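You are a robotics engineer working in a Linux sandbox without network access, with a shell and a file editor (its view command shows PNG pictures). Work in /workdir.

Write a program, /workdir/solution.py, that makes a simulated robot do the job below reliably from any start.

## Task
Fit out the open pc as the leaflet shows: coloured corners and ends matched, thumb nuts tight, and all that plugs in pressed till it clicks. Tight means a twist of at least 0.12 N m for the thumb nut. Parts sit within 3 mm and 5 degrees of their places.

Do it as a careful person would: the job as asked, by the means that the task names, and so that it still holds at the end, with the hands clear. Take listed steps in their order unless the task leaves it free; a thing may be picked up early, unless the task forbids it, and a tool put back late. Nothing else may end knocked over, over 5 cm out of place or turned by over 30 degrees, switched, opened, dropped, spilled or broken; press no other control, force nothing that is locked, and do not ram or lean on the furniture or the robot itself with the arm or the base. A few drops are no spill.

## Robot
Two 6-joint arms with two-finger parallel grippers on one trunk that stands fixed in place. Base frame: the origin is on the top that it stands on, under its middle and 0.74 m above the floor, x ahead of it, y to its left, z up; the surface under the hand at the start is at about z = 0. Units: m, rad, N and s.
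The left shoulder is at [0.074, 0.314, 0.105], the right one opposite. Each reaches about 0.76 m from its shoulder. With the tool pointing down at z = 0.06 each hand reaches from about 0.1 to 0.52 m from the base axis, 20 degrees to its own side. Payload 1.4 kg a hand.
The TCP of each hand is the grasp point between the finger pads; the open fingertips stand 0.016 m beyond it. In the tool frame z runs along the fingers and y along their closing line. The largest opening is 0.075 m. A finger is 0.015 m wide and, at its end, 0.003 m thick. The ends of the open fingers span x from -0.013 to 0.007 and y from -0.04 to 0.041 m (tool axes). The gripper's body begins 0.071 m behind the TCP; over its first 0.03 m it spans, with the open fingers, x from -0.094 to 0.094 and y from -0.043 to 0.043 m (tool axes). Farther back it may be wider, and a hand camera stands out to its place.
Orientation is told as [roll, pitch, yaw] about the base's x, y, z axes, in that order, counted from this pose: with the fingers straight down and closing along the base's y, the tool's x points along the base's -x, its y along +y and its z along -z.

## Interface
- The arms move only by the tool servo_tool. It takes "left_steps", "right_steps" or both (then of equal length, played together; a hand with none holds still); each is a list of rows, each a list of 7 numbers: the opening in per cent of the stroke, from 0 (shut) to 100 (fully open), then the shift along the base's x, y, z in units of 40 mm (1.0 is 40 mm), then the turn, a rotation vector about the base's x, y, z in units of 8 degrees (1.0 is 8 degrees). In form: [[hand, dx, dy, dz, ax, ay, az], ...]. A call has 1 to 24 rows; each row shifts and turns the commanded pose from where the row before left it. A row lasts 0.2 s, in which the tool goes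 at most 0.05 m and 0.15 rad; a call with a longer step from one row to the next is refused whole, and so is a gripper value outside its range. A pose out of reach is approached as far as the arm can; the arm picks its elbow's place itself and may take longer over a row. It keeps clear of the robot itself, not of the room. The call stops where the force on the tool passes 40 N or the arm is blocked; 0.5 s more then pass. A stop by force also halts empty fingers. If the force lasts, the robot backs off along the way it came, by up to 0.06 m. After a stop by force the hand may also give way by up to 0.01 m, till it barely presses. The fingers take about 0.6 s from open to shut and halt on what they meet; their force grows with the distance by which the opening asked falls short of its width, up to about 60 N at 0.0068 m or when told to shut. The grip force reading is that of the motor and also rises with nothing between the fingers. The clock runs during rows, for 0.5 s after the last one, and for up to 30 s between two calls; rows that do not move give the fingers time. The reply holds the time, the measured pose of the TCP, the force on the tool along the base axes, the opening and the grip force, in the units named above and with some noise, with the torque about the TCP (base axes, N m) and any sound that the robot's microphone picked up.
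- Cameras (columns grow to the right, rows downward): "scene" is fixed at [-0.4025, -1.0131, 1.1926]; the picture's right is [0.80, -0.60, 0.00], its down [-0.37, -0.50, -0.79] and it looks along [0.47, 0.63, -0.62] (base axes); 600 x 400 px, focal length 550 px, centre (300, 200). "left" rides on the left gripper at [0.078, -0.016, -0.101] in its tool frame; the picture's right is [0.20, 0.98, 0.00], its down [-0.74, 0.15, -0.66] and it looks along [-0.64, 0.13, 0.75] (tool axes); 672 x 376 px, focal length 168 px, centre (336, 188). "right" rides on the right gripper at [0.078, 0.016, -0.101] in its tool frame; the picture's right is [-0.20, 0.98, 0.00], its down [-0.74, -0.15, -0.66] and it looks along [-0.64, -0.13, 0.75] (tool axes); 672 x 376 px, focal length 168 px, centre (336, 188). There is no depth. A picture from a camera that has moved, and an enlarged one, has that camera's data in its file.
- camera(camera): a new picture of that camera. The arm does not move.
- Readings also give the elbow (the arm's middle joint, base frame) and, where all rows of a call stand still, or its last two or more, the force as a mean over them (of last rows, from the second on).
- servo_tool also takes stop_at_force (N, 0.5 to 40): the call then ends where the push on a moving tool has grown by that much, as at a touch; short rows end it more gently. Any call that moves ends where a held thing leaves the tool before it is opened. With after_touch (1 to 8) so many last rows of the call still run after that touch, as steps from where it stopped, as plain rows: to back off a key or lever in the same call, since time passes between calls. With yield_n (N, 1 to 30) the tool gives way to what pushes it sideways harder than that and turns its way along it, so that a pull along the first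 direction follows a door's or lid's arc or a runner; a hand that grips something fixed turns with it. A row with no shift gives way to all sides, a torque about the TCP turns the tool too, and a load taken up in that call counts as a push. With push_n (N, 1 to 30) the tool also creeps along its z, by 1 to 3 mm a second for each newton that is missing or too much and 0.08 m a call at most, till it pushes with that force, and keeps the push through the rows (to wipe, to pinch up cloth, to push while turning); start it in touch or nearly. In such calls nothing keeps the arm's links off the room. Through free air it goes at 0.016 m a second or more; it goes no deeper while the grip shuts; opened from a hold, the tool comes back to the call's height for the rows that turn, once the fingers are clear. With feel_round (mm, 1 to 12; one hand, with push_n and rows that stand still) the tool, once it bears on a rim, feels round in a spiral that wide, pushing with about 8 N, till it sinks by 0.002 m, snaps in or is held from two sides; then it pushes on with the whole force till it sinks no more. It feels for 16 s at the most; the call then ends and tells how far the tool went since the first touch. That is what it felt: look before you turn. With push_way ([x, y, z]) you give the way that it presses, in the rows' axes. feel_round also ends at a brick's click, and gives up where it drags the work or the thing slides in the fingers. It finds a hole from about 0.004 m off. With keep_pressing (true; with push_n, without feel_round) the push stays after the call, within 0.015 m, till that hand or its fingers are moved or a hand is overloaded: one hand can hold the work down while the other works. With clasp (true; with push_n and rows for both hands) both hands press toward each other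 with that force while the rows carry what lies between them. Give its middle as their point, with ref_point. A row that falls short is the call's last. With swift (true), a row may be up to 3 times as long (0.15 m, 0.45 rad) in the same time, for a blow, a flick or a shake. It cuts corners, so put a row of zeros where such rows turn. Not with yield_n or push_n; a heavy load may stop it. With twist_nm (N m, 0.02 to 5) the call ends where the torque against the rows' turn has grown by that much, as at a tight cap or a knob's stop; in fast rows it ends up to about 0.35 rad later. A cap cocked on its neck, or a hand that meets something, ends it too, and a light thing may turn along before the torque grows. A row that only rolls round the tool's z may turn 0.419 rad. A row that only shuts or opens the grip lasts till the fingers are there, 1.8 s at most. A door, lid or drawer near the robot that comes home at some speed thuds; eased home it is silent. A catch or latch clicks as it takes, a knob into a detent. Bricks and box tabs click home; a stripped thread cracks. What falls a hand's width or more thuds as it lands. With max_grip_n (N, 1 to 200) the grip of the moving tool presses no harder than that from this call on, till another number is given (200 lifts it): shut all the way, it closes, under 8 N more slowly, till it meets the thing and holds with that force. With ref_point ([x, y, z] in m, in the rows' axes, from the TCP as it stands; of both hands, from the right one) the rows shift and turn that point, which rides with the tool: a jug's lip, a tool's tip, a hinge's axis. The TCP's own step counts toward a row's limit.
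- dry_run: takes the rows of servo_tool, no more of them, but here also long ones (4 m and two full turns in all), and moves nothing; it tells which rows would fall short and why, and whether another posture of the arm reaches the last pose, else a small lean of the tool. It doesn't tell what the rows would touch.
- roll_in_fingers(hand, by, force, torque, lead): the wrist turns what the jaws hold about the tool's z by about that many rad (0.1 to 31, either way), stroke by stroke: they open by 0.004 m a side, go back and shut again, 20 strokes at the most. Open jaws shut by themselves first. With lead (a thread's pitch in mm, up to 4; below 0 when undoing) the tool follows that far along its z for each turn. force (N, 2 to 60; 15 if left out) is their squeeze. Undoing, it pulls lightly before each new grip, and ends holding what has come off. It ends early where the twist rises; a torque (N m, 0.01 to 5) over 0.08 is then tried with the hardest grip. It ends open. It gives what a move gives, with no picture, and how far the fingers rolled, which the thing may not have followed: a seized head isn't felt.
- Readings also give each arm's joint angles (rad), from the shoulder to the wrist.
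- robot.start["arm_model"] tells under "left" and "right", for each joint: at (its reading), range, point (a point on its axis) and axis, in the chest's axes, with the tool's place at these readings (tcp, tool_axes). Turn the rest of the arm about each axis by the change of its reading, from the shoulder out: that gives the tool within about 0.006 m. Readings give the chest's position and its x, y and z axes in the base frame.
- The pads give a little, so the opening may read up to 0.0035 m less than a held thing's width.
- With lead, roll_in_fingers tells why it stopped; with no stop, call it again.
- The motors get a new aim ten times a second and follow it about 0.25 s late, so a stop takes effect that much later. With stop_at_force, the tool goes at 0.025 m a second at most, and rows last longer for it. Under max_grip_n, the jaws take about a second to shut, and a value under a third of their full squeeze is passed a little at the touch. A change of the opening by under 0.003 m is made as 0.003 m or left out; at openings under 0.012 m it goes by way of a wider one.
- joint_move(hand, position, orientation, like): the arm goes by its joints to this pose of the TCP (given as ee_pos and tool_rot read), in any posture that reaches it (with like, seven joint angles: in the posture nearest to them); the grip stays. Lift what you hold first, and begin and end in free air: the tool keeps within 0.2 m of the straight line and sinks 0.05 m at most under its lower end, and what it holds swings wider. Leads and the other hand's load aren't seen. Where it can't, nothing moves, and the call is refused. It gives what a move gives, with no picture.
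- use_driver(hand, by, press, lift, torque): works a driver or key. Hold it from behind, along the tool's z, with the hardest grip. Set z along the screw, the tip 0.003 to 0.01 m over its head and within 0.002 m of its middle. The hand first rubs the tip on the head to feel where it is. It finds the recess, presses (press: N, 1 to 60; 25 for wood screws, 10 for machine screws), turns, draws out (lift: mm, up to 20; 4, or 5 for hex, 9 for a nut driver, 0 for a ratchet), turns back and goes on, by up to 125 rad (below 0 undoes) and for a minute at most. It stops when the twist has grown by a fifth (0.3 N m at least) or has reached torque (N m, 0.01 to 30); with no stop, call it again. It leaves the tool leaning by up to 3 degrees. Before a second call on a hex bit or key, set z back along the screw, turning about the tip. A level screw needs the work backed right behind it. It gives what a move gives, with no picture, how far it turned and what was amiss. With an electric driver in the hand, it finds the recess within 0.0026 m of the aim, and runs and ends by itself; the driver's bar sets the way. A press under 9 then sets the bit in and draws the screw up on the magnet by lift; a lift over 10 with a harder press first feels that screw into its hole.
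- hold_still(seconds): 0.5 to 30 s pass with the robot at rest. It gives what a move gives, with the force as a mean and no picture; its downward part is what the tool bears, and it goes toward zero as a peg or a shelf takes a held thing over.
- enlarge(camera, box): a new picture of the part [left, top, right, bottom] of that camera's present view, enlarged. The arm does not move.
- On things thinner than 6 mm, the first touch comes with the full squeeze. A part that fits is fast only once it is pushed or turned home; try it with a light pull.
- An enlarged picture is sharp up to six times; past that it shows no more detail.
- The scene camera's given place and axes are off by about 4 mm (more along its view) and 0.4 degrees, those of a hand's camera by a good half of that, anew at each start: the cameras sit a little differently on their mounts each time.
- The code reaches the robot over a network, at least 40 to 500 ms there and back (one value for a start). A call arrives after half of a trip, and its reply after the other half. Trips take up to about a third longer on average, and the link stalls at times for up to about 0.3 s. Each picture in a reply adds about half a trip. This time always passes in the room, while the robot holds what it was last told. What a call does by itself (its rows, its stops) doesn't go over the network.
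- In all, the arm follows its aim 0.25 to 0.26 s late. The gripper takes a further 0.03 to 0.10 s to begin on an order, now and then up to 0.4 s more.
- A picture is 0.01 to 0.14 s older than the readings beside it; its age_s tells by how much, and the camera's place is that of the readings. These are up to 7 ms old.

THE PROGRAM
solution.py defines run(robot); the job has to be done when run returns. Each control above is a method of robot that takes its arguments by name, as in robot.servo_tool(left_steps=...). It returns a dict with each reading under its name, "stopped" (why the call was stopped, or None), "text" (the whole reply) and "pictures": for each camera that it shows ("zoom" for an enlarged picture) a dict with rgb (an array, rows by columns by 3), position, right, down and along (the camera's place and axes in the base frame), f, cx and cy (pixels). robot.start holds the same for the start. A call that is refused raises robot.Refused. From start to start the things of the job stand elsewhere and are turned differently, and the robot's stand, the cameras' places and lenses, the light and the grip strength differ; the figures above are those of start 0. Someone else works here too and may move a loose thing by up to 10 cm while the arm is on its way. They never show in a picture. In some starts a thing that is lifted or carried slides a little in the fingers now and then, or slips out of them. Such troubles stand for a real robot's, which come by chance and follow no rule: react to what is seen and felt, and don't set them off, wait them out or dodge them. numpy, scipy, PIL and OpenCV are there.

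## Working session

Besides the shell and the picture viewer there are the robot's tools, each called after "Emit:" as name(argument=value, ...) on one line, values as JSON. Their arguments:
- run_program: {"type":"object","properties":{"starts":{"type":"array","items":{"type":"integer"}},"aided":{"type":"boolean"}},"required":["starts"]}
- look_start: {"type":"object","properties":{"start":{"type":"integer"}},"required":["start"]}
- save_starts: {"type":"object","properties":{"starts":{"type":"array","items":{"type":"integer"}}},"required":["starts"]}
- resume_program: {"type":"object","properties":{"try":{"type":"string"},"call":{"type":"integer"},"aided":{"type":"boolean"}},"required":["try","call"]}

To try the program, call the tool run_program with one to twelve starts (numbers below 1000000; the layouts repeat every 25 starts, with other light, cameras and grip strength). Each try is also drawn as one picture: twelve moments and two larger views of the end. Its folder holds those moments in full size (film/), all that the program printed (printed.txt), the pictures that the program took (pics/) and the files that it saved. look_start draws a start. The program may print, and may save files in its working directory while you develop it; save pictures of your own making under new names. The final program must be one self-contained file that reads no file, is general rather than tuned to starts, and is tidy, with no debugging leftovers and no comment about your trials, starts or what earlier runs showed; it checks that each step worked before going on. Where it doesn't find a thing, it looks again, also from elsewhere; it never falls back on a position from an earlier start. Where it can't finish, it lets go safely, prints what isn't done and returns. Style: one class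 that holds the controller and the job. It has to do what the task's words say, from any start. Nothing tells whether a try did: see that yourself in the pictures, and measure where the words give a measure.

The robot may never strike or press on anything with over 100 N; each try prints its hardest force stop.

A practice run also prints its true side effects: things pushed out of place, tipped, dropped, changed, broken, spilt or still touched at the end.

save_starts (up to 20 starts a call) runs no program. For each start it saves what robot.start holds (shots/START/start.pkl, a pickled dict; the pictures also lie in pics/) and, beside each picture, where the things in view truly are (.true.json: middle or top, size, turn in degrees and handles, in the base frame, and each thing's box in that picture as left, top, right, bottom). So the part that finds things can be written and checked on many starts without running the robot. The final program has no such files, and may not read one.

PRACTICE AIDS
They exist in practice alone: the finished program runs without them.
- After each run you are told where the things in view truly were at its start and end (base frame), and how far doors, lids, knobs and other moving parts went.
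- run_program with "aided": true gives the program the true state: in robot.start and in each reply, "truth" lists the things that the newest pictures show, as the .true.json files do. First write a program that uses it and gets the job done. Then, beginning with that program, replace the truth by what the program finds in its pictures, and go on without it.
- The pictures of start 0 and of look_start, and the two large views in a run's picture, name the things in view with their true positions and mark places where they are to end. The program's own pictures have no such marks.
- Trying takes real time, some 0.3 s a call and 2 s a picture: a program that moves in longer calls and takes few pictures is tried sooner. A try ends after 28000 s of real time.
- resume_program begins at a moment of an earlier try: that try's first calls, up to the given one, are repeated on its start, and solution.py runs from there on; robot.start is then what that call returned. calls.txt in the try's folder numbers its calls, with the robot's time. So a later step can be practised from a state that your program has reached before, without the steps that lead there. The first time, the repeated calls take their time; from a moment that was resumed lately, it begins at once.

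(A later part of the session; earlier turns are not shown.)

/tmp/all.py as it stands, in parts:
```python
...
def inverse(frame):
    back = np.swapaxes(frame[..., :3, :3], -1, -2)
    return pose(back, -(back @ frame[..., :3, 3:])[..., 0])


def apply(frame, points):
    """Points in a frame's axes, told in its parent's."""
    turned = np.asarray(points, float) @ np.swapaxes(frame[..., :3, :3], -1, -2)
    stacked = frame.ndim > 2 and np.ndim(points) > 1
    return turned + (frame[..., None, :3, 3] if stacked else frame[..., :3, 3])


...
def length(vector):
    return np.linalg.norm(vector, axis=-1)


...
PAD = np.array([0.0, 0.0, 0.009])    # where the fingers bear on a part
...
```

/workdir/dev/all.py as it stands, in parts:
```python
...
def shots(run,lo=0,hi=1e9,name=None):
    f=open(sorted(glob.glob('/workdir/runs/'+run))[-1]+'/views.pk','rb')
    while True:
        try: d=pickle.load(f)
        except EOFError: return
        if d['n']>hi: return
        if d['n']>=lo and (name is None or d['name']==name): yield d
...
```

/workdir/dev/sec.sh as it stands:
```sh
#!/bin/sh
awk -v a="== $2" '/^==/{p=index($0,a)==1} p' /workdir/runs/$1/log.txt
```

Emit:
run_program(starts=[25,26,29,34,28,39,36,31,40])

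```text
start 25: the program ran to its end; ended at 1031 s after 447 calls; force stops 0; side effects: none; picture: runs/045_start25/film.png
truly, at the start (base frame, m): large heat sink middle [0.41, -0.112, 0.018], turned -90.0 degrees; white case fan middle [0.254, -0.191, 0.036], turned -94.0 degrees; power supply middle [0.502, -0.119, 0.028], turned -2.0 degrees; thumb nut middle [0.201, 0.102, 0.008], turned 88.0 degrees; thumb nut middle [0.42, -0.264, 0.008], turned -79.0 degrees; thumb nut middle [0.107, 0.056, 0.008], turned -118.0 degrees; small heat sink middle [0.383, -0.207, 0.01], turned -91.0 degrees; memory module middle [0.212, 0.428, 0.029], turned -93.0 degrees; memory module middle [0.256, 0.425, 0.029], turned -93.0 degrees; graphics card middle [0.352, 0.421, 0.043], turned -93.0 degrees; network card middle [0.573, 0.384, 0.006], turned 8.0 degrees; disk drive middle [0.4, 0.418, 0.046], turned -93.0 degrees; disk drive middle [0.445, 0.415, 0.046], turned -93.0 degrees; plus key cap middle [0.424, -0.331, 0.006], turned -82.0 degrees; num lock key cap middle [0.348, -0.334, 0.006], turned -108.0 degrees; nine key cap middle [0.422, -0.387, 0.006], turned -81.0 degrees
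truly, at the end (base frame, m): large heat sink middle [0.41, -0.112, 0.018], turned -90.0 degrees; white case fan middle [0.254, -0.191, 0.036], turned -94.0 degrees; power supply middle [0.502, -0.119, 0.028], turned -2.0 degrees; thumb nut middle [0.198, 0.102, 0.008], turned 158.0 degrees; thumb nut middle [0.42, -0.264, 0.008], turned -79.0 degrees; thumb nut middle [0.215, -0.149, 0.011], turned -163.0 degrees; red cooler fan middle [0.616, -0.173, 0.008], turned 65.0 degrees; memory module middle [0.154, -0.066, 0.004], turned -92.0 degrees; memory module middle [0.415, 0.085, 0.032], turned 1.0 degrees; graphics card middle [0.352, 0.421, 0.043], turned -93.0 degrees; network card middle [0.309, 0.201, 0.042], turned -90.0 degrees; disk drive middle [0.4, 0.418, 0.046], turned -93.0 degrees; disk drive middle [0.445, 0.415, 0.046], turned -93.0 degrees; two key cap middle [0.276, -0.442, 0.006], turned -108.0 degrees; three key cap middle [0.279, -0.386, 0.006], turned -68.0 degrees; one key cap middle [0.279, -0.336, 0.006], turned -71.0 degrees
RESULT 6.0:48 6.1:CAP 7.0:94 9.0:CAP calls 449 time 1031 cpu 31

start 26: the program ran to its end; ended at 874 s after 447 calls; force stops 1, the hardest at 40 N; side effects: none; picture: runs/045_start26/film.png
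truly, at the start (base frame, m): processor middle [0.268, -0.392, 0.023], turned -93.0 degrees; large heat sink middle [0.151, -0.414, 0.018], turned 149.0 degrees; white case fan middle [0.259, -0.498, 0.036], turned -93.0 degrees; power supply middle [0.531, -0.41, 0.028], turned 94.0 degrees; thumb nut middle [0.397, -0.433, 0.008], turned 21.0 degrees; thumb nut middle [0.188, -0.262, 0.008], turned 24.0 degrees; thumb nut middle [0.187, -0.015, 0.008], turned 88.0 degrees; thumb nut middle [0.332, -0.406, 0.016], turned 81.0 degrees; red cooler fan middle [0.533, -0.504, 0.008], turned 179.0 degrees; small heat sink middle [0.392, -0.381, 0.01], turned 135.0 degrees; memory module middle [0.206, 0.185, 0.029], turned -104.0 degrees; memory module middle [0.248, 0.174, 0.029], turned -104.0 degrees; graphics card middle [0.342, 0.151, 0.043], turned -104.0 degrees; network card middle [0.291, 0.26, 0.017], turned -78.0 degrees; disk drive middle [0.388, 0.138, 0.046], turned -104.0 degrees; disk drive middle [0.433, 0.127, 0.046], turned -104.0 degrees
truly, at the end (base frame, m): processor middle [0.268, -0.392, 0.023], turned -93.0 degrees; large heat sink middle [0.151, -0.414, 0.018], turned 149.0 degrees; white case fan middle [0.259, -0.498, 0.036], turned -93.0 degrees; power supply middle [0.531, -0.41, 0.028], turned 94.0 degrees; thumb nut middle [0.397, -0.433, 0.008], turned 21.0 degrees; thumb nut middle [0.188, -0.262, 0.008], turned 24.0 degrees; thumb nut middle [0.332, -0.406, 0.016], turned 81.0 degrees; red cooler fan middle [0.533, -0.504, 0.008], turned 179.0 degrees; small heat sink middle [0.392, -0.381, 0.01], turned 135.0 degrees; memory module middle [0.392, -0.175, 0.032], turned 1.0 degrees; memory module middle [0.391, -0.149, 0.033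], turned 1.0 degrees; graphics card middle [0.342, 0.151, 0.043], turned -104.0 degrees; network card middle [0.287, -0.032, 0.042], turned -90.0 degrees; disk drive middle [0.388, 0.138, 0.046], turned -104.0 degrees; disk drive middle [0.433, 0.127, 0.046], turned -104.0 degrees; purple usb lead middle [0.212, 0.46, 0.003]
RESULT 6.0:178/1 6.1:105 7.0:131/1 9.0:CAP calls 448 time 874 cpu 41

start 29: the program ran to its end; ended at 719 s after 315 calls; force stops 0; side effects: none; picture: runs/045_start29/film.png
truly, at the start (base frame, m): processor middle [0.261, -0.054, 0.023], turned -90.0 degrees; large heat sink middle [0.396, -0.079, 0.018], turned -86.0 degrees; white case fan middle [0.257, -0.16, 0.036], turned -90.0 degrees; power supply middle [0.58, -0.166, 0.028], turned -128.0 degrees; thumb nut middle [0.122, 0.147, 0.008], turned -135.0 degrees; thumb nut middle [0.138, -0.188, 0.008], turned 29.0 degrees; thumb nut middle [0.5, -0.077, 0.008], turned -67.0 degrees; red cooler fan middle [0.097, -0.069, 0.008], turned 23.0 degrees; small heat sink middle [0.377, -0.196, 0.01], turned -99.0 degrees; memory module middle [0.273, 0.416, 0.029], turned -88.0 degrees; memory module middle [0.317, 0.417, 0.029], turned -88.0 degrees; graphics card middle [0.413, 0.421, 0.043], turned -88.0 degrees; network card middle [0.17, 0.375, 0.006], turned 111.0 degrees; disk drive middle [0.461, 0.422, 0.046], turned -88.0 degrees; disk drive middle [0.507, 0.423, 0.046], turned -88.0 degrees; plus key cap middle [0.424, -0.281, 0.006], turned -82.0 degrees
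truly, at the end (base frame, m): processor middle [0.261, -0.054, 0.023], turned -90.0 degrees; large heat sink middle [0.396, -0.079, 0.018], turned -86.0 degrees; white case fan middle [0.257, -0.16, 0.036], turned -90.0 degrees; power supply middle [0.58, -0.166, 0.028], turned -128.0 degrees; thumb nut middle [0.122, 0.147, 0.008], turned -135.0 degrees; thumb nut middle [0.198, -0.246, 0.008], turned 167.0 degrees; thumb nut middle [0.138, -0.188, 0.008], turned 29.0 degrees; thumb nut middle [0.5, -0.077, 0.008], turned -67.0 degrees; red cooler fan middle [0.097, -0.069, 0.008], turned 23.0 degrees; small heat sink middle [0.377, -0.196, 0.01], turned -99.0 degrees; memory module middle [0.39, 0.124, 0.032], turned 0.0 degrees; memory module middle [0.39, 0.15, 0.032], turned 0.0 degrees; graphics card middle [0.413, 0.421, 0.043], turned -88.0 degrees; network card middle [0.286, 0.268, 0.042], turned -91.0 degrees; disk drive middle [0.316, 0.088, 0.044], turned 0.0 degrees; disk drive middle [0.316, 0.052, 0.044], turned 0.0 degrees
RESULT 6.0:51 6.1:49 7.0:107 9.0:44 9.1:49 calls 315 time 719 cpu 26

start 34: the program ran to its end; ended at 877 s after 446 calls; force stops 0; side effects: none; picture: runs/045_start34/film.png
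truly, at the start (base frame, m): processor middle [0.261, -0.054, 0.023], turned -90.0 degrees; large heat sink middle [0.403, -0.056, 0.018], turned -76.0 degrees; white case fan middle [0.257, -0.16, 0.036], turned -90.0 degrees; power supply middle [0.5, -0.187, 0.028], turned -144.0 degrees; thumb nut middle [0.094, 0.061, 0.008], turned 141.0 degrees; thumb nut middle [0.154, -0.222, 0.008], turned -89.0 degrees; thumb nut middle [0.152, 0.096, 0.008], turned -112.0 degrees; thumb nut middle [0.189, 0.022, 0.008], turned 13.0 degrees; red cooler fan middle [0.178, -0.131, 0.008], turned 178.0 degrees; small heat sink middle [0.394, -0.19, 0.01], turned -74.0 degrees; memory module middle [0.172, 0.441, 0.029], turned -83.0 degrees; memory module middle [0.216, 0.447, 0.029], turned -83.0 degrees; graphics card middle [0.454, 0.545, 0.008], turned 132.0 degrees; network card middle [0.111, 0.486, 0.006], turned 114.0 degrees; disk drive middle [0.359, 0.465, 0.046], turned -83.0 degrees; disk drive middle [0.405, 0.471, 0.046], turned -83.0 degrees
truly, at the end (base frame, m): processor middle [0.261, -0.054, 0.023], turned -90.0 degrees; large heat sink middle [0.403, -0.056, 0.018], turned -76.0 degrees; white case fan middle [0.257, -0.16, 0.036], turned -90.0 degrees; power supply middle [0.5, -0.187, 0.028], turned -144.0 degrees; thumb nut middle [0.067, 0.048, 0.008], turned -120.0 degrees; thumb nut middle [0.154, -0.222, 0.008], turned -89.0 degrees; thumb nut middle [0.152, 0.096, 0.008], turned -112.0 degrees; thumb nut middle [0.189, 0.022, 0.008], turned 13.0 degrees; red cooler fan middle [0.178, -0.131, 0.008], turned 178.0 degrees; small heat sink middle [0.394, -0.19, 0.01], turned -74.0 degrees; memory module middle [0.13, -0.007, 0.004],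 turned -97.0 degrees; memory module middle [0.369, 0.136, 0.033], turned -8.0 degrees; graphics card middle [0.454, 0.545, 0.008], turned 132.0 degrees; network card middle [0.282, 0.267, 0.042], turned -98.0 degrees; disk drive middle [0.359, 0.465, 0.046], turned -83.0 degrees; disk drive middle [0.404, 0.471, 0.046], turned -83.0 degrees
RESULT 6.0:45 6.1:CAP 7.0:104 9.0:CAP calls 448 time 877 cpu 35

start 28: the program ran to its end; ended at 718 s after 372 calls; force stops 0; side effects: none; picture: runs/045_start28/film.png
truly, at the start (base frame, m): processor middle [0.252, -0.049, 0.023], turned -93.0 degrees; large heat sink middle [0.415, -0.079, 0.018], turned -102.0 degrees; white case fan middle [0.242, -0.154, 0.036], turned -93.0 degrees; power supply middle [0.619, -0.14, 0.028], turned 2.0 degrees; thumb nut middle [0.307, -0.214, 0.012], turned -130.0 degrees; thumb nut middle [0.17, -0.036, 0.008], turned -68.0 degrees; thumb nut middle [0.145, -0.172, 0.008], turned 17.0 degrees; thumb nut middle [0.204, -0.271, 0.008], turned 94.0 degrees; red cooler fan middle [0.123, 0.119, 0.008], turned -161.0 degrees; small heat sink middle [0.384, -0.201, 0.01], turned -121.0 degrees; memory module middle [0.307, 0.491, 0.029], turned -87.0 degrees; memory module middle [0.351, 0.493, 0.029], turned -87.0 degrees; graphics card middle [0.236, 0.392, 0.008], turned -14.0 degrees; network card middle [0.181, 0.483, 0.006], turned 180.0 degrees; disk drive middle [0.494, 0.501, 0.046], turned -87.0 degrees; disk drive middle [0.54, 0.504, 0.046], turned -87.0 degrees
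truly, at the end (base frame, m): processor middle [0.252, -0.049, 0.023], turned -93.0 degrees; large heat sink middle [0.415, -0.079, 0.018], turned -102.0 degrees; white case fan middle [0.242, -0.154, 0.036], turned -93.0 degrees; power supply middle [0.619, -0.14, 0.028], turned 2.0 degrees; thumb nut middle [0.307, -0.214, 0.012], turned -130.0 degrees; thumb nut middle [0.17, -0.036, 0.008], turned -68.0 degrees; thumb nut middle [0.204, -0.271, 0.008], turned 94.0 degrees; red cooler fan middle [0.123, 0.119, 0.008], turned -161.0 degrees; small heat sink middle [0.384, -0.201, 0.01], turned -121.0 degrees; memory module middle [0.389, 0.124, 0.033], turned 0.0 degrees; memory module middle [0.39, 0.15, 0.032], turned 0.0 degrees; graphics card middle [0.236, 0.392, 0.008], turned -14.0 degrees; network card middle [0.286, 0.268, 0.042], turned -91.0 degrees; disk drive middle [0.316, 0.088, 0.044], turned 0.0 degrees; disk drive middle [0.316, 0.052, 0.044], turned 0.0 degrees; two key cap middle [0.276, -0.392, 0.006], turned -108.0 degrees
RESULT 6.0:50 6.1:51 7.0:98 9.0:55 9.1:103 calls 372 time 718 cpu 26

start 39: the program ran to its end; ended at 1031 s after 471 calls; force stops 0; side effects: none; picture: runs/045_start39/film.png
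truly, at the start (base frame, m): processor middle [0.273, 0.132, 0.023], turned -89.0 degrees; large heat sink middle [0.122, 0.136, 0.018], turned -18.0 degrees; white case fan middle [0.27, 0.026, 0.036], turned -89.0 degrees; power supply middle [0.473, 0.12, 0.028], turned -24.0 degrees; thumb nut middle [0.109, 0.015, 0.008], turned 2.0 degrees; thumb nut middle [0.158, 0.235, 0.008], turned 56.0 degrees; thumb nut middle [0.396, 0.136, 0.008], turned 92.0 degrees; thumb nut middle [0.151, 0.277, 0.008], turned -119.0 degrees; red cooler fan middle [0.405, 0.004, 0.008], turned 33.0 degrees; small heat sink middle [0.534, 0.017, 0.01], turned -4.0 degrees; memory module middle [0.198, 0.72, 0.029], turned -111.0 degrees; memory module middle [0.239, 0.704, 0.029], turned -111.0 degrees; graphics card middle [0.511, 0.473, 0.008], turned -90.0 degrees; network card middle [0.161, 0.433, 0.006], turned -65.0 degrees; disk drive middle [0.373, 0.652, 0.046], turned -111.0 degrees; disk drive middle [0.416, 0.635, 0.046], turned -111.0 degrees
truly, at the end (base frame, m): processor middle [0.273, 0.132, 0.023], turned -89.0 degrees; large heat sink middle [0.122, 0.136, 0.018], turned -18.0 degrees; white case fan middle [0.27, 0.026, 0.036], turned -89.0 degrees; power supply middle [0.473, 0.12, 0.028], turned -24.0 degrees; thumb nut middle [0.109, 0.015, 0.008], turned 2.0 degrees; thumb nut middle [0.158, 0.235, 0.008], turned 56.0 degrees; thumb nut middle [0.396, 0.136, 0.008], turned 92.0 degrees; thumb nut middle [0.151, 0.277, 0.008], turned -119.0 degrees; red cooler fan middle [0.405, 0.004, 0.008], turned 33.0 degrees; small heat sink middle [0.534, 0.017, 0.01], turned -4.0 degrees; memory module middle [0.39, 0.324, 0.032], turned 0.0 degrees; memory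 module middle [0.39, 0.35, 0.032], turned 0.0 degrees; graphics card middle [0.511, 0.473, 0.008], turned -90.0 degrees; network card middle [0.286, 0.468, 0.042], turned -91.0 degrees; disk drive middle [0.374, 0.652, 0.046], turned -111.0 degrees; disk drive middle [0.166, -0.037, 0.037], turned 134.0 degrees
RESULT 6.0:141/1 6.1:98 7.0:111 9.0:CAP calls 472 time 1031 cpu 34

start 36: the program ran to its end; ended at 904 s after 462 calls; force stops 0; side effects: none; picture: runs/045_start36/film.png
truly, at the start (base frame, m): large heat sink middle [0.401, 0.146, 0.018], turned -91.0 degrees; white case fan middle [0.257, 0.04, 0.036], turned -90.0 degrees; power supply middle [0.519, 0.106, 0.028], turned 111.0 degrees; thumb nut middle [0.055, 0.167, 0.008], turned 91.0 degrees; thumb nut middle [0.176, 0.298, 0.008], turned -180.0 degrees; thumb nut middle [0.187, 0.133, 0.008], turned 177.0 degrees; thumb nut middle [0.661, 0.1, 0.008], turned -8.0 degrees; red cooler fan middle [0.393, 0.006, 0.008], turned -73.0 degrees; small heat sink middle [0.502, -0.016, 0.01], turned 179.0 degrees; memory module middle [0.236, 0.616, 0.029], turned -91.0 degrees; memory module middle [0.28, 0.616, 0.029], turned -91.0 degrees; graphics card middle [0.17, 0.617, 0.008], turned -112.0 degrees; network card middle [0.164, 0.48, 0.006], turned 7.0 degrees; disk drive middle [0.424, 0.615, 0.046], turned -91.0 degrees; disk drive middle [0.47, 0.614, 0.046], turned -91.0 degrees; number pad middle [0.366, -0.29, 0.008], turned -90.0 degrees
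truly, at the end (base frame, m): processor middle [0.261, 0.146, 0.023], turned -90.0 degrees; large heat sink middle [0.401, 0.146, 0.018], turned -91.0 degrees; white case fan middle [0.257, 0.04, 0.036], turned -90.0 degrees; power supply middle [0.519, 0.106, 0.028], turned 111.0 degrees; thumb nut middle [0.176, 0.298, 0.008], turned -180.0 degrees; thumb nut middle [0.187, 0.133, 0.008], turned 177.0 degrees; thumb nut middle [0.661, 0.1, 0.008], turned -8.0 degrees; red cooler fan middle [0.393, 0.006, 0.008], turned -73.0 degrees; small heat sink middle [0.502, -0.016, 0.01], turned 179.0 degrees; memory module middle [0.39, 0.35, 0.032], turned 0.0 degrees; memory module middle [0.39, 0.324, 0.032], turned 0.0 degrees; graphics card middle [0.17, 0.617, 0.008], turned -112.0 degrees; network card middle [0.286, 0.468, 0.042], turned -90.0 degrees; disk drive middle [0.316, 0.288, 0.044], turned 1.0 degrees; disk drive middle [0.144, -0.025, 0.037], turned 90.0 degrees; open pc middle [0.368, 0.37, 0.02], turned -90.0 degrees
RESULT 6.0:106 6.1:98 7.0:97 9.0:99 9.1:CAP calls 463 time 904 cpu 32

start 31: the program ran to its end; ended at 1099 s after 389 calls; force stops 0; side effects: none; picture: runs/045_start31/film.png
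truly, at the start (base frame, m): processor middle [0.193, -0.212, 0.023], turned -85.0 degrees; large heat sink middle [0.083, -0.114, 0.018], turned 165.0 degrees; white case fan middle [0.198, -0.318, 0.036], turned -85.0 degrees; power supply middle [0.462, -0.195, 0.028], turned -5.0 degrees; thumb nut middle [0.494, -0.275, 0.008], turned -21.0 degrees; thumb nut middle [0.564, -0.289, 0.008], turned -13.0 degrees; thumb nut middle [0.203, 0.1, 0.008], turned -128.0 degrees; thumb nut middle [0.591, -0.342, 0.008], turned 178.0 degrees; red cooler fan middle [0.445, -0.356, 0.008], turned -80.0 degrees; small heat sink middle [0.613, -0.242, 0.01], turned -179.0 degrees; memory module middle [0.27, 0.326, 0.029], turned -92.0 degrees; memory module middle [0.314, 0.325, 0.029], turned -92.0 degrees; graphics card middle [0.504, 0.417, 0.013], turned -178.0 degrees; network card middle [0.165, 0.296, 0.006], turned 63.0 degrees; disk drive middle [0.457, 0.319, 0.046], turned -92.0 degrees; disk drive middle [0.503, 0.317, 0.046], turned -92.0 degrees
truly, at the end (base frame, m): large heat sink middle [0.417, 0.066, 0.041], turned -90.0 degrees; white case fan middle [0.198, -0.318, 0.036], turned -85.0 degrees; power supply middle [0.462, -0.195, 0.028], turned -5.0 degrees; thumb nut middle [0.455, 0.103, 0.049], turned 30.0 degrees; thumb nut middle [0.564, -0.289, 0.008], turned -13.0 degrees; thumb nut middle [0.455, 0.028, 0.049], turned -146.0 degrees; thumb nut middle [0.591, -0.342, 0.008], turned 178.0 degrees; red cooler fan middle [0.445, -0.356, 0.008], turned -80.0 degrees; small heat sink middle [0.613, -0.242, 0.01], turned -179.0 degrees; memory module middle [0.27, 0.326, 0.029], turned -92.0 degrees; memory module middle [0.314, 0.325, 0.029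], turned -92.0 degrees; graphics card middle [0.504, 0.417, 0.013], turned -178.0 degrees; network card middle [0.165, 0.296, 0.006], turned 63.0 degrees; disk drive middle [0.457, 0.319, 0.046], turned -92.0 degrees; disk drive middle [0.503, 0.317, 0.046], turned -92.0 degrees; one key cap middle [0.279, -0.436, 0.006], turned -71.0 degrees
RESULT 0.0:45 1.0:54 2.0:148 2.1:128 calls 389 time 1098 cpu 25

start 40: the program ran to its end; ended at 1019 s after 354 calls; force stops 0; side effects: none; picture: runs/045_start40/film.png
truly, at the start (base frame, m): processor middle [0.172, -0.173, 0.023], turned -51.0 degrees; large heat sink middle [0.432, -0.216, 0.018], turned 82.0 degrees; white case fan middle [0.235, -0.258, 0.036], turned -51.0 degrees; power supply middle [0.571, -0.291, 0.028], turned -91.0 degrees; thumb nut middle [0.177, 0.064, 0.008], turned -84.0 degrees; thumb nut middle [0.461, -0.109, 0.008], turned 119.0 degrees; thumb nut middle [0.508, -0.08, 0.008], turned -103.0 degrees; thumb nut middle [0.485, -0.4, 0.008], turned 17.0 degrees; red cooler fan middle [0.553, -0.201, 0.008], turned 43.0 degrees; small heat sink middle [0.151, -0.029, 0.01], turned -37.0 degrees; memory module middle [0.25, 0.335, 0.029], turned -90.0 degrees; memory module middle [0.294, 0.335, 0.029], turned -90.0 degrees; graphics card middle [0.193, 0.35, 0.008], turned 86.0 degrees; network card middle [0.57, 0.327, 0.006], turned -152.0 degrees; disk drive middle [0.438, 0.335, 0.046], turned -90.0 degrees; disk drive middle [0.484, 0.335, 0.046], turned -90.0 degrees
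truly, at the end (base frame, m): large heat sink middle [0.417, 0.115, 0.041], turned 90.0 degrees; white case fan middle [0.235, -0.258, 0.036], turned -51.0 degrees; power supply middle [0.571, -0.291, 0.028], turned -91.0 degrees; thumb nut middle [0.455, 0.153, 0.049], turned -150.0 degrees; thumb nut middle [0.455, 0.078, 0.049], turned 170.0 degrees; thumb nut middle [0.508, -0.08, 0.008], turned -103.0 degrees; thumb nut middle [0.485, -0.4, 0.008], turned 17.0 degrees; red cooler fan middle [0.553, -0.201, 0.008], turned 43.0 degrees; small heat sink middle [0.151, -0.029, 0.01], turned -37.0 degrees; memory module middle [0.25, 0.335, 0.029], turned -90.0 degrees; memory module middle [0.294, 0.335, 0.029], turned -90.0 degrees; graphics card middle [0.193, 0.35, 0.008], turned 86.0 degrees; network card middle [0.57, 0.327, 0.006], turned -152.0 degrees; disk drive middle [0.438, 0.335, 0.046], turned -90.0 degrees; disk drive middle [0.484, 0.335, 0.046], turned -90.0 degrees; one key cap middle [0.279, -0.386, 0.006], turned -71.0 degrees
RESULT 0.0:47 1.0:52 2.0:113 2.1:128 calls 354 time 1019 cpu 27
```

```bash
cd /workdir; sh dev/sec.sh 045_start25 6.1 | grep -v "   press\|anchored\|register" | head -90 | cut -c1-230
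```

```text
== 6.1 memory module
[56] plan memory module holds [24, 0] ends [1.3 8.8] cost 9.0 left insert
[61] inspect memory module found 0.52 merit 0.33 [-0.2 -0.  -0.4  2.  -1.1  2.2] at [199.  431.2  13.2] rivals 0.64 0.86
[70] load memory module views 1 found 0.51 width 6.2 [-0.1  0.2  0.  -0.6 -0.5 -0. ]
[70] plan memory module holds [1] ends [1.3 8.8] cost 8.0 left insert
[76] load memory module views 2 found 0.45 width 6.2 [-1.8 -0.3  0.5 -0.4  0.1 -0.5]
[80] load memory module views 2 found 0.47 width 6.2 [-0.3  0.1 -0.1 -0.2  0.1 -0. ]
[88] touch [-0.1 -0.1 -0.1 -0.3  0.7  6.3] F [ 3.  -1.5  3.1] 
[90] load memory module views 2 found 0.45 width 6.2 [-0.3 -0.1  0.  -0.   0.1  0.1]
[90]   seen [ 0.1 -0.1 -0.2 -0.1  1.5  6.9] height 7.0 F [ 3.  -1.5  3.1] rim
[92] felt F [10.4 -1.8 11.9] {'stopped': None, 'time_s': 218.4, "left joints allow a turn about the tool's z of": [2.618, -1.571], 'the left tool went since the first touch': [0.0004, -0.0001, -0.0042], 'halt': None}
[95] load memory module views 2 found 0.45 width 6.2 [-0.2  2.8  0.1  0.3  0.  -0.4]
[95]   seen [ 0.4  1.3 -0.1 -0.8  1.8  3. ] height 4.6 F [-6.1  3.3 -1.7] rim
[99] load memory module views 2 found 0.45 width 6.2 [ 0.  -0.1 -0.   0.1 -0.1 -0.1]
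[119] touch [-0.4  0.  -0.1  0.  -0.3  5.2] F [ 1.4 -0.2 -0.4] 
[121] load memory module views 2 found 0.49 width 6.2 [-0.  -0.1  0.  -0.2  0.1  0.2]
[121]   seen [-0.2 -0.  -0.1 -0.4  1.5  5.7] height 5.7 F [ 1.4 -0.2 -0.4] rim
[123] felt F [ 5.   0.6 10.3] {'stopped': None, 'time_s': 293.6, "left joints allow a turn about the tool's z of": [2.618, -1.571], 'the left tool went since the first touch': [0.0004, -0.0001, -0.0037], 'halt': None}
[126] load memory module views 2 found 0.44 width 6.2 [-0.1  2.7  0.   0.3 -0.  -0.3]
[126]   seen [-0.3  1.1 -0.2 -0.4  1.4  3.3] height 4.5 F [ 7.3 -3.9  3. ] rim
[130] load memory module views 2 found 0.45 width 6.2 [-0.   0.  -0.1  0.1  0.  -0.1]
[150] touch [-0.3 -0.1 -0.   0.1 -0.3  4.2] F [ 3.4 -1.1 -0.1] 
[152] load memory module views 2 found 0.41 width 6.2 [-0.1 -0.1  0.1 -0.2  0.   0.1]
[152]   seen [-0.1 -0.1 -0.1  0.   1.5  4.4] height 4.5 F [ 3.4 -1.1 -0.1] rim
[154] felt F [ 2.6  1.4 10.7] {'stopped': None, 'time_s': 368.6, "left joints allow a turn about the tool's z of": [2.618, -1.571], 'the left tool went since the first touch': [0.0005, -0.0003, -0.0029], 'halt': None}
[157] load memory module views 2 found 0.45 width 6.2 [-0.3  4.1 -0.   0.4 -0.  -0.4]
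[157]   seen [ 0.4  1.3 -0.2 -0.5  1.7  3. ] height 4.6 F [ 0.   0.9 -0.9] rim
[164] STOPPED stopped in row 6 (left hand): the arm was blocked; the commanded pose is now the measured one
[165] pressed 38 F [-4.1  2.6 -2.7] silent
[170] load memory module views 2 found 0.45 width 6.2 [ 0.   0.3 -0.1  0.  -0.1 -0.1]
[190] touch [-0.2 -0.  -0.  -1.4 -0.3  4.2] F [4.6 0.4 0.6] 
[192] load memory module views 2 found 0.41 width 6.2 [-0.1 -0.2  0.2 -0.1  0.2  0.2]
[192]   seen [ 0.  -0.2 -0.1 -0.5  1.8  4.3] height 4.5 F [4.6 0.4 0.6] rim
[194] felt F [ 3.8  0.1 10.8] {'stopped': None, 'time_s': 462.6, "left joints allow a turn about the tool's z of": [2.618, -1.571], 'the left tool went since the first touch': [0.0006, -0.0003, -0.0031], 'stops so far': 1, 'halt':
[197] load memory module views 2 found 0.42 width 6.2 [-0.4  4.9  0.1  0.3  0.  -0.3]
[197]   seen [ 0.5  1.4 -0.1 -0.6  1.8  2.9] height 4.5 F [ 2.  -0.3  1.9] rim
[208] pressed 50 F [ 1.7  0.1 10.4] silent
Trying again: the seat of the memory module could not be made out.
[230] PC MOVED [  0.    0.    1.2  25.1 -16.9   0. ]
[230] plan memory module holds [1] ends [3.9 9.3] cost 10.9 left insert
[237] load memory module views 2 found 0.48 width 6.2 [ 0.7  0.5 -0.6  0.2 -0.1 -0.2]
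[243] load memory module views 2 found 0.46 width 6.2 [-0.4  0.   0.1 -0.1  0.1 -0.1]
[254] touch [-0.1 -0.5 -0.2  0.5  0.9  4.8] F [-0.4  0.9  2.7] 
[256] load memory module views 2 found 0.40 width 6.2 [-0.1  0.2 -0.1  0.   0.   0.2]
[256]   seen [-0.1 -0.2 -0.   1.1  1.8  5.5] height 5.8 F [-0.4  0.9  2.7] rim
[258] felt F [1.8 1.1 8.9] {'stopped': None, 'time_s': 619.2, "left joints allow a turn about the tool's z of": [2.618, -1.396], 'the left tool went since the first touch': [0.0004, 0.0002, -0.0032], 'stops so far': 1, 'halt': Non
[261] load memory module views 2 found 0.40 width 6.2 [-0.7  2.8  0.1  0.2  0.2 -0.3]
[261]   seen [-0.   1.1  0.1  0.7  2.4  3.5] height 4.7 F [-6.9  3.3 -3.2] rim
[265] load memory module views 2 found 0.40 width 6.2 [-0.1  0.   0.1  0.  -0.  -0.1]
[285] touch [-0.3  0.1 -0.  -0.3  0.3  4.5] F [0.2 1.6 0.5] 
[287] load memory module views 2 found 0.38 width 6.2 [ 0.  -0.2  0.2  0.   0.   0.3]
[287]   seen [-0.1 -0.2  0.   0.8  2.   4.6] height 4.8 F [0.2 1.6 0.5] rim
[289] felt F [-1.3  4.7  8.2] {'stopped': None, 'time_s': 694.2, "left joints allow a turn about the tool's z of": [1.571, -1.396], 'the left tool went since the first touch': [0.0005, -0.0001, -0.0027], 'stops so far': 1, 'halt':
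[292] load memory module views 2 found 0.37 width 6.2 [-0.3  4.1  0.4  0.1  0.1 -0.8]
[292]   seen [0.7 1.1 0.1 1.2 3.2 3.9] height 5.2 F [ 0.7 -0.1  0.5] rim
[296] load memory module views 2 found 0.39 width 6.2 [-0.4  0.2  0.1  0.1  0.1  0.2]
[316] touch [-0.2  0.  -0.1  0.4  1.3  4.6] F [1.1 0.5 2.4] 
FAILED memory module Budget('calls')
[322] load memory module views 1 found 0.57 width 6.2 [-0.2 -0.2 -0.2  0.3 -0.   0.2]
```

```bash
cd /workdir; python3 dev/sh.py 045_start25 152 157; sed -n 12,42p src/c_models.py | cut -c1-180; sed -n 108,112p src/c_models.py | cut -c1-180; sh dev/sec.sh 045_start34 6.1 | grep  "seen\|touch\|pressed\|plan\|Trying" | head -24 | cut -c1-130;  sh dev/sec.sh 045_start25 6.0 | grep  "seen\|touch\|pressed\|plan\|Trying" | cut -c1-130
```

```text
6
def pc_shape():
    """The case and its board, in mm: x away from the robot, y to the left."""
    x, y = SOCKET
    solids = walls("black", (-110, 110), (-143, 143), (0, 33.8), 2.5)
    solids += box("metal", (-107.5, 107.5), (-140.5, 140.5), (0, 6))
    solids += box("green", (-103.3, 103.3), (-57.5, 137), (10.4, 12))
    solids += box("blue", (-27, -19.4), (22, 115.4), (12, 20))
    solids += box("white", (-79.2, -71.5), (78.3, 111.3), (12, 20))
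    solids += box("ochre", span(x, 17.1), span(y, 17.1), (12, 19))
    solids += prism("yellow", [(33.3, 77.7), (17, 77.7), (17, 61.4)], (12, 12.2))
    for i, j in SIGNS:
        solids += box("black", (x + 19.3 * i, x + 22.3 * i), (y + 13.2 * j, y + 22.3 * j), (12, 21.8))
        solids += box("black", (x + 13.2 * i, x + 22.3 * i), (y + 19.3 * j, y + 22.3 * j), (12, 21.8))
    for x, y in [(5.1 + 11 * k, 99.7) for k in range(9)] + [(-56.1, 73.7 + 12 * k) for k in range(4)]:
        solids += rod("metal", x, y, [(12, 3.05), (18.7, 3.05)], 12)
    for x, y in STUDS:
        solids += rod("ochre", x, y, [(12, 4.15), (26.8, 4.15)], 12)
        solids += rod("metal", x, y, [(26.8, 2.55), (38.5, 2.55), (40.3, 1.3)], 12)
    for y in (-20.8, -46.7):
        solids += box("black", (-48, 92.1), span(y, 4.3), (12, 20))
        solids += box("white", (92.1, 98.1), span(y, 4.3), (12, 23.6))
    for y in (-82.7, -118.7):
        solids += walls("black", (-104.1, 1.4), span(y, 8), (6, 28), 1.6)
        solids += box("yellow", (1.4, 4.2), span(y, 8), (6, 28))
        solids += box("black", (-102.5, -49), span(y, 6.4), (6, 11)) + box("black", (-4, -0.2), span(y, 6.4), (6, 11))
    solids += walls("metal", (11, 103.6), (-129.2, -72.1), (6, 20), 1.7)
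    solids += walls("black", (18.6, 81.6), (111.7, 133.9), (12, 28), 1.7)
    solids += walls("black", (-96.7, -59.7), (-52.4, -15.4), (12, 18.2), 1.7)
    return body(solids)


def memory_shape():
    return body(box("red", (-66, 44.2), (-3.3, 3.3), (6.1, 35.5)) + box("white", (44.2, 66), (-3.5, 3.5), (6.1, 35.5))
                + box("yellow", (-65.7, 65.7), (-0.8, 0.8), (0, 6.1)))


[53] plan memory module holds [24, 0] ends [ 0.6 12.3] cost 6.8 left insert
[66] plan memory module holds [1] ends [ 0.6 12.3] cost 5.7 left insert
[89] touch [-0.1 -0.3 -0.2  0.5  0.5  4.2] F [0.4 0.1 3.3] 
[91]   seen [ 0.2 -0.1 -0.2  0.9  1.8  5. ] height 5.2 F [0.4 0.1 3.3] rim
[93] felt F [ 4.2 -1.6 12. ] {'stopped': None, 'time_s': 191.0, "left joints allow a turn about the tool's z of": [2.443, -1.745],
[96]   seen [ 0.1  1.8 -0.3  0.5  1.6  2.9] height 5.0 F [0.2 0.  0.5] rim
[120] touch [ 0.4 -0.4 -0.   1.5  0.8  5. ] F [2.2 0.7 0.5] 
[122]   seen [ 0.6 -0.6 -0.2  0.9  2.   5.4] height 6.0 F [2.2 0.7 0.5] rim
[124] felt F [6.4 1.4 9.8] {'stopped': None, 'time_s': 255.6, "left joints allow a turn about the tool's z of": [2.443, -1.745], '
[127]   seen [ 1.   1.6 -0.3  0.5  1.8  2.6] height 4.5 F [-6.6  3.2 -1.6] rim
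[151] touch [-0.2 -0.2 -0.   1.1  1.6  5.2] F [ 0.1  1.2 -2.5] 
[153]   seen [ 0.1 -0.5 -0.2  0.7  2.4  5. ] height 5.6 F [ 0.1  1.2 -2.5] rim
[155] felt F [3.6 0.5 8.8] {'stopped': None, 'time_s': 320.5, "left joints allow a turn about the tool's z of": [2.443, -1.745], '
[158]   seen [ 0.3  1.  -0.1  0.8  2.2  2.7] height 3.8 F [-0.2 -0.1 -1.3] in
[167] pressed 41 F [-4.7  0.4 -1.7] silent
[192] touch [ 0.1  0.1 -0.  -0.  -0.4  4.3] F [2.4 1.  0.4] 
[194]   seen [ 0.5 -0.1 -0.1  0.5  2.4  4.1] height 4.3 F [2.4 1.  0.4] rim
[196] felt F [2.  0.2 9.9] {'stopped': None, 'time_s': 403.3, "left joints allow a turn about the tool's z of": [2.443, -1.745], '
[199]   seen [ 0.5  1.6 -0.2  0.8  3.2  2.8] height 4.7 F [-0.7  0.3  0.2] rim
[208] pressed 41 F [ 2.5 -0.7  1.5] silent
Trying again: the memory module does not go home.
[219] plan memory module holds [1] ends [ 0.9 12.5] cost 6.4 left insert
[224] plan memory module holds [1] ends [ 0.8 12.6] cost 6.4 left insert
[247] touch [-0.  -0.1 -0.3 -1.3  0.5  4.5] F [-0.4  1.3  2.9] 
[8] plan memory module holds [24, 0] ends [ 0.8 10.3] cost 1.7 left insert
[8] plan memory module holds [24, 0] ends [ 0.8 10.3] cost 7.8 left insert
[21] plan memory module holds [1] ends [ 0.8 10.3] cost 1.0 left insert
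[41] touch [-0.  -0.1  0.   0.5 -0.6  6.3] F [1.2 0.5 4.3] 
[43]   seen [ 0.2 -0.1  0.1 -0.6 -0.5  7.3] height 7.4 F [1.2 0.5 4.3] rim
[45] felt F [ 2.2  0.  10.7] {'stopped': None, 'time_s': 106.1, "left joints allow a turn about the tool's z of": [2.618, -1.571],
[48]   seen [ 0.2 -0.2  0.2 -0.8 -0.4  2.7] height 3.0 F [-0.3  1.  -1.6] in
[52] pressed 27 F [ 0.  -1.  25.1] click
```

View /tmp/b.png

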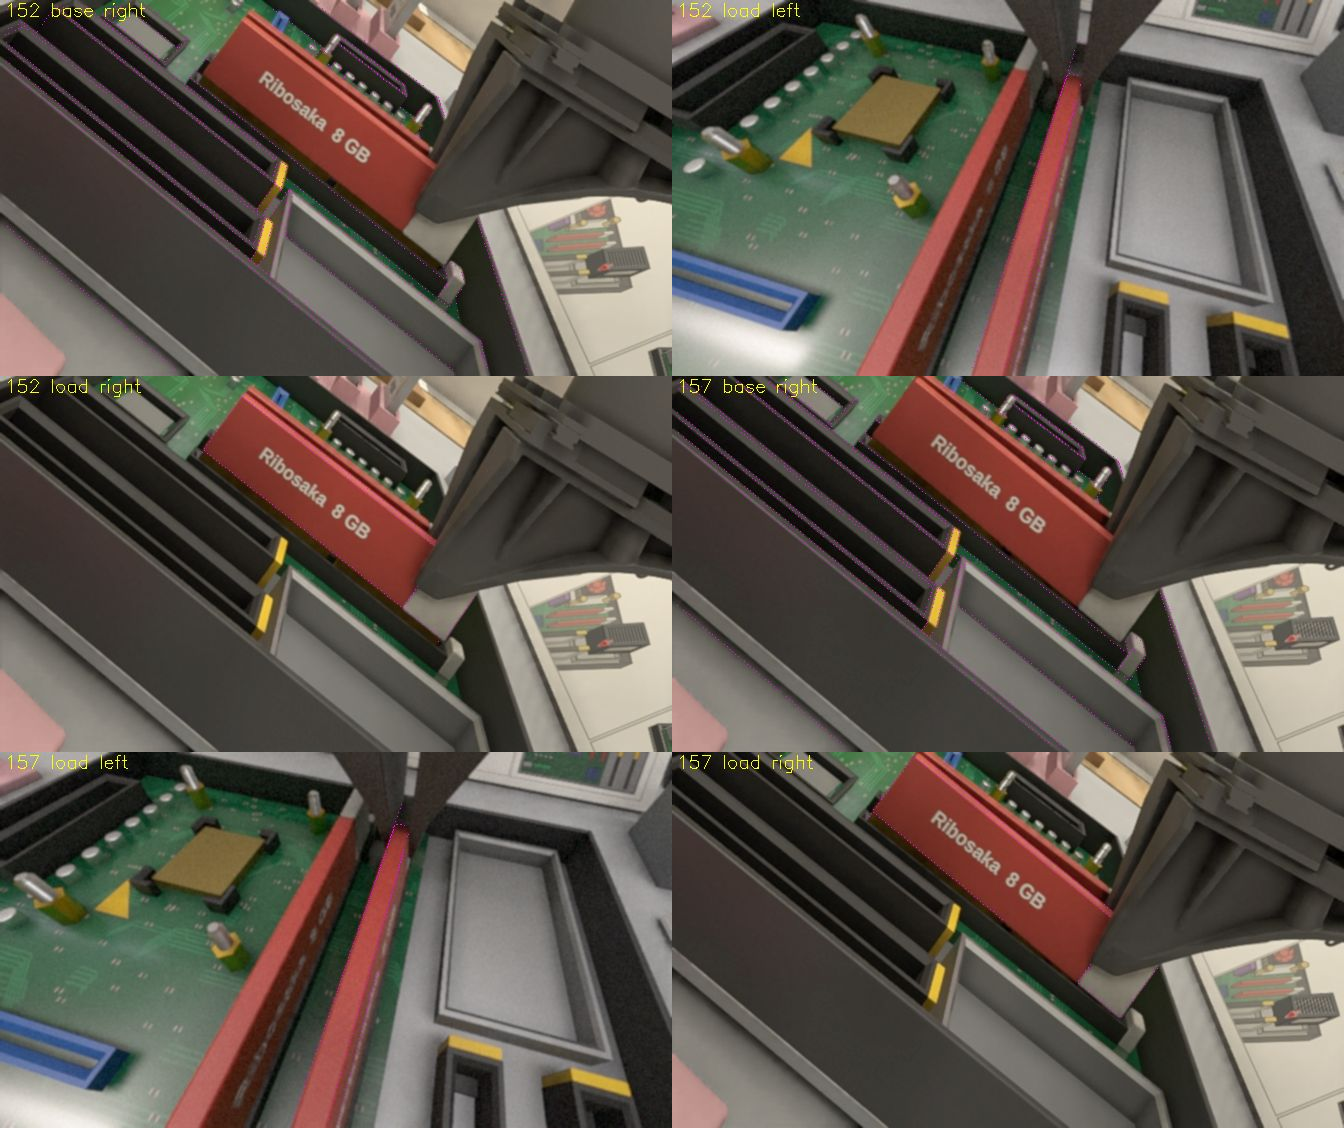

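```bash
cd /workdir; cat > /tmp/s7.py <<'E'
exec(open('/workdir/dev/all.py').read())
import re,collections
R=collections.defaultdict(list)
for run in sorted(glob.glob('/workdir/runs/04[235]_*')):
    P=[(int(m.group(1)),m.group(3),int(m.group(2))) for m in re.finditer(r'\[(\d+)\] pressed (\d+) .* (click|silent)',open(run+'/log.txt').read())]
    L=[(d['n'],d['shape'],inverse(d['views'][0]['tool'])@d['frame'],d['views'][0]['tool']) for d in shots(run.split('/')[-1],name='load')]
    last=None
    for n,r,f in P:
        c=[l for l in L if l[0]<=n]
        if not c: continue
        _,name,lp,T=c[-1]; p=apply(inverse(lp),PAD)*1e3
        key=(name,round(p[0]/8),round(p[1]/8),r)
        if key!=last: R[name].append((round(float(length(p[:2]))),r[0],round(math.degrees(math.acos(-T[2,2]))),f))
        last=key
for k in ('red cooler fan','small heat sink','memory module','network card','graphics card','disk drive'):
    print(k,' '.join('%d%s/t%d/%d'%x for x in sorted(R[k]) if x[0]>6 or x[1]=='s' or x[2]>30),'| central',sum(x[0]<=6 and x[1]=='c' for x in R[k]))
E
python3 /tmp/s7.py
```

```text
red cooler fan 1s/t1/44 2c/t37/31 | central 23
small heat sink 0s/t8/35 1s/t14/44 | central 23
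memory module 1s/t23/35 7c/t17/31 17c/t17/27 18c/t8/27 19c/t0/27 19c/t1/31 19c/t9/27 19c/t15/31 19c/t17/27 20c/t0/27 20c/t1/27 20c/t7/27 20c/t8/27 20c/t8/27 20c/t8/27 20c/t14/31 20s/t8/44 21c/t7/27 21c/t7/27 21c/t15/31 21s/t8/44 22c/t5/44 22c/t8/27 22s/t6/44 48s/t1/41 48s/t3/38 48s/t8/38 49s/t11/41 | central 28
network card 1s/t1/44 2s/t1/44 3s/t1/50 6s/t1/50 6s/t2/47 7c/t6/31 15c/t1/22 16c/t23/27 17c/t1/31 19c/t15/27 19c/t24/31 19c/t30/31 | central 24
graphics card 6s/t16/35 7c/t0/27 7c/t0/31 7c/t1/22 7c/t1/22 7c/t1/31 7c/t1/31 7c/t1/35 7c/t7/27 7c/t7/31 7c/t8/27 7c/t8/31 7c/t8/35 7c/t15/31 | central 8
disk drive 1s/t0/38 3c/t45/8 14c/t8/16 18c/t14/16 33s/t1/41 | central 12
```

```bash
cd /workdir; awk -F'[][]' '$2>=198 && $2<=212' runs/045_start25/log.txt | grep "press" | cut -c1-120; awk -F'[][]' '$2>=159 && $2<=167' runs/045_start34/log.txt | grep "press" | cut -c1-120; cat > /tmp/s8.py <<'E'
import glob,re,numpy as np,collections
R=collections.defaultdict(list)
for f in sorted(glob.glob('/workdir/runs/04[235]_*/log.txt')):
    cur=[]
    for l in open(f):
        m=re.match(r'\[\d+\]    press (\d+) moved \[(.*?)\] F \[(.*?)\]',l)
        if m: cur.append((int(m.group(1)),[float(x) for x in m.group(2).split()],[float(x) for x in m.group(3).split()]))
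        if re.match(r'\[\d+\] pressed',l):
            if 'click' in l:
                for n,d,F in cur[:-1]: R[n].append((F[2],np.hypot(d[0],d[1]),np.hypot(F[0],F[1])))
            cur=[]
for n in sorted(R): A=np.array(R[n]); print(n,len(A),'Fz',np.percentile(A[:,0],[0,3,50]).round(1),'lat',np.percentile(A[:,1],[50,97,100]).round(1),'Flat',np.percentile(A[:,2],[50,97,100]).round(1))
E
python3 /tmp/s8.py; grep -h "felt" -A4 runs/045_*/log.txt | grep "felt\|seen" | sed "s/'time_s.*first touch'//; s/{'stopped': //" | cut -c1-130 | grep -v "^--" | head -0; for s in 26 39; do sh dev/sec.sh 045_start$s 6.0 | grep "plan\|Trying\|offer\|load\|shown\|closed\|pressed" | cut -c1-125 | head -22; done
```

```text
[198]    press 8 moved [ 0.3 -0.2 -0.8] F [4.2 0.2 9.4]
[199]    press 16 moved [-0.3 -0.  -2.6] F [-1.2  2.2 14.4]
[200]    press 22 moved [-0.5 -0.3 -3.8] F [-1.6  2.4 20.1]
[201]    press 27 moved [-2.4  0.7 -6.4] F [-1.8  2.9 24.7]
[202]    press 31 moved [ -3.2   0.9 -10.6] F [-0.7  0.9 26.9]
[203]    press 35 moved [ -3.7   1.  -11.7] F [ 0.6  1.2 31.3]
[204]    press 38 moved [ -4.2   1.3 -12.4] F [-0.3  0.7 33.2]
[205]    press 41 moved [-0.5 -0.5 -1.3] F [ 2.3 -0.5  6.7]
[206]    press 44 moved [-1.  -0.2 -1.7] F [ 1.2 -0.7  7.5]
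[207]    press 47 moved [-1.3 -0.1 -2. ] F [ 4.1 -0.7 10.3]
[208]    press 50 moved [-2.6  0.6 -2.6] F [ 1.7  0.1 10.4]
[208] pressed 50 F [ 1.7  0.1 10.4] silent
[159]    press 8 moved [-1.1 -1.3 -0.8] F [0.5 1.7 7.4]
[160]    press 16 moved [-1.1 -1.2 -2. ] F [ 3.4  0.7 16.2]
[161]    press 22 moved [-1.1 -1.2 -3.5] F [ 0.4  2.1 19.7]
[162]    press 27 moved [-1.9 -1.  -4.8] F [-0.8  2.8 24.2]
[163]    press 31 moved [-3.5 -0.3 -9.2] F [ 0.7  0.5 27. ]
[164]    press 35 moved [ -3.6   0.1 -10.6] F [-0.2  2.3 30.5]
[165]    press 38 moved [ -3.6   0.3 -11.1] F [-1.7  3.2 32.3]
[167]    press 41 moved [-0.4 -1.7 -1.2] F [-4.7  0.4 -1.7]
[167] pressed 41 F [-4.7  0.4 -1.7] silent
8 164 Fz [4.1 5.8 8.1] lat [1.2 3.3 4.4] Flat [2.2 4.5 6.4]
16 150 Fz [11.6 13.2 15.4] lat [1.7 4.6 5.4] Flat [2.1 4.6 5.3]
22 120 Fz [16.4 18.  20.6] lat [2.  6.2 8.1] Flat [2.2 4.4 4.8]
27 59 Fz [20.  21.2 24. ] lat [2.5 8.2 9.3] Flat [2.1 4.2 4.7]
31 9 Fz [22.8 22.8 26.2] lat [3.2 7.8 8. ] Flat [2.6 3.3 3.3]
35 3 Fz [28.3 28.3 28.6] lat [2.6 6.8 7. ] Flat [4.4 4.4 4.4]
38 2 Fz [30.6 30.6 30.8] lat [4.8 6.9 7. ] Flat [3.8 4.8 4.8]
41 1 Fz [33.7 33.7 33.7] lat [2.5 2.5 2.5] Flat [2.8 2.8 2.8]
[8] plan memory module holds [24, 14] ends [14.1  0.4] cost 10.7 right hand_over
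[8] plan memory module holds [24, 14] ends [14.1  0.4] cost 10.3 right hand_over
[14] plan memory module holds [24, 14] ends [14.1  0.4] cost 10.3 right hand_over
[14] plan memory module holds [24, 14] ends [14.1  0.4] cost 10.6 right hand_over
[18] plan memory module holds [24, 14] ends [14.1  0.4] cost 10.5 right hand_over
[18] plan memory module holds [24, 14] ends [14.1  0.4] cost 10.5 right hand_over
[33] load memory module views 1 found 0.64 width 5.9 [-0.4 -0.8  0.1  0.2  0.1 -0.4]
[33] plan memory module holds [1] ends [14.1  0.4] cost 9.9 right hand_over
[39] load memory module views 2 found 0.60 width 5.9 [-0.3 -0.1  0.2  0.5  0.3 -1.4]
[44] offer found 0.33 [ 0.3  0.2  1.1  3.4 -3.4 -3.8]
[49] offer found 0.18 [ 0.1  0.2  1.4  0.2 -4.2  0.2]
Trying again: the left hand could not get at the memory module.
[60] plan memory module holds [1] ends [14.4  0.7] cost 10.1 right hand_over
[66] load memory module views 2 found 0.62 width 5.9 [ 1.1  0.4  0.1  0.2 -0.4 -0.3]
[70] offer found 0.39 [-0.5 -0.3  0.3 -0.4 -4.3 -0.4]
[74] offer found 0.26 [ 1.1  0.3  0.1 -1.1  0.6  0.9]
[82] load memory module views 1 found 0.24 width 5.9 [-0.1  0.  -0.1  1.1 -0.1  0.6]
[85] load memory module views 2 found 0.43 width 5.9 [ 0.1 -0.7  1.5 -1.1 -0.3 -0.8]
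[85] plan memory module holds [1] ends [14.5  0.6] cost 5.8 left hand_over
[92] load memory module views 2 found 0.56 width 5.9 [ 0.1  0.3 -0.5 -0.2  0.3  3.7]
[95] offer found 0.59 [ 0.1  0.1  0.4 -0.   2.1 -0.9]
[99] offer found 0.59 [ 0.6  0.2 -0.1  0.4  0.6  0.5]
[8] plan memory module holds [17, 0] ends [0.4 inf] cost 10.2 left hand_over
[8] plan memory module holds [17, 0] ends [0.4 inf] cost 10.3 left hand_over
[14] plan memory module holds [17, 0] ends [0.4 inf] cost 10.4 left hand_over
[14] plan memory module holds [17, 0] ends [0.4 inf] cost 10.3 left hand_over
[31] load memory module views 1 found 0.53 width 6.2 [ 0.1 -0.5 -0.1 -0.4 -0.4 -0.3]
[31] plan memory module holds [1] ends [0.4 inf] cost 9.9 left hand_over
[38] load memory module views 2 found 0.51 width 6.2 [ 0.1 -0.1 -0.1  0.3  0.1 -1.2]
[46] offer found 0.29 [ 0.1 -1.3  0.6  7.5 10.  -6.9]
[51] offer found 0.18 [-0.   0.4  0.6 -0.9  5.1  0.2]
[57] closed width 0.0 for 6.6
Trying again: the memory module was missed by the fingers.
[65] plan memory module holds [1] ends [0.8 inf] cost 10.4 left hand_over
[71] load memory module views 2 found 0.58 width 6.2 [-0.7 -0.1  0.5  0.3 -0.3 -0.8]
[75] offer found 0.46 [ 0.1 -0.9  0.6 -0.   4.9 -3.8]
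[79] offer found 0.46 [-0.1 -0.7  0.1  0.9  0.6 -0.4]
[87] load memory module views 1 found 0.33 width 6.2 [ 0.1 -0.6  0.1 -0.4  0.3  0.3]
[87] plan memory module holds [1] ends [0.7 inf] cost 5.2 right hand_over
[95] load memory module views 2 found 0.47 width 6.2 [-0.  -0.1 -0.3 -2.2 -0.3  2.9]
[98] offer found 0.60 [-0.4 -0.1 -0.1  0.2 -6.2 -2.6]
[102] offer found 0.65 [-0.2  0.3  0.   0.4 -0.1 -1. ]
[110] load memory module views 1 found 0.52 width 6.2 [ 0.1  0.5 -0.  -0.4 -0.4 -0.3]
[110] plan memory module holds [1] ends [0.5 inf] cost 0.7 left insert
```

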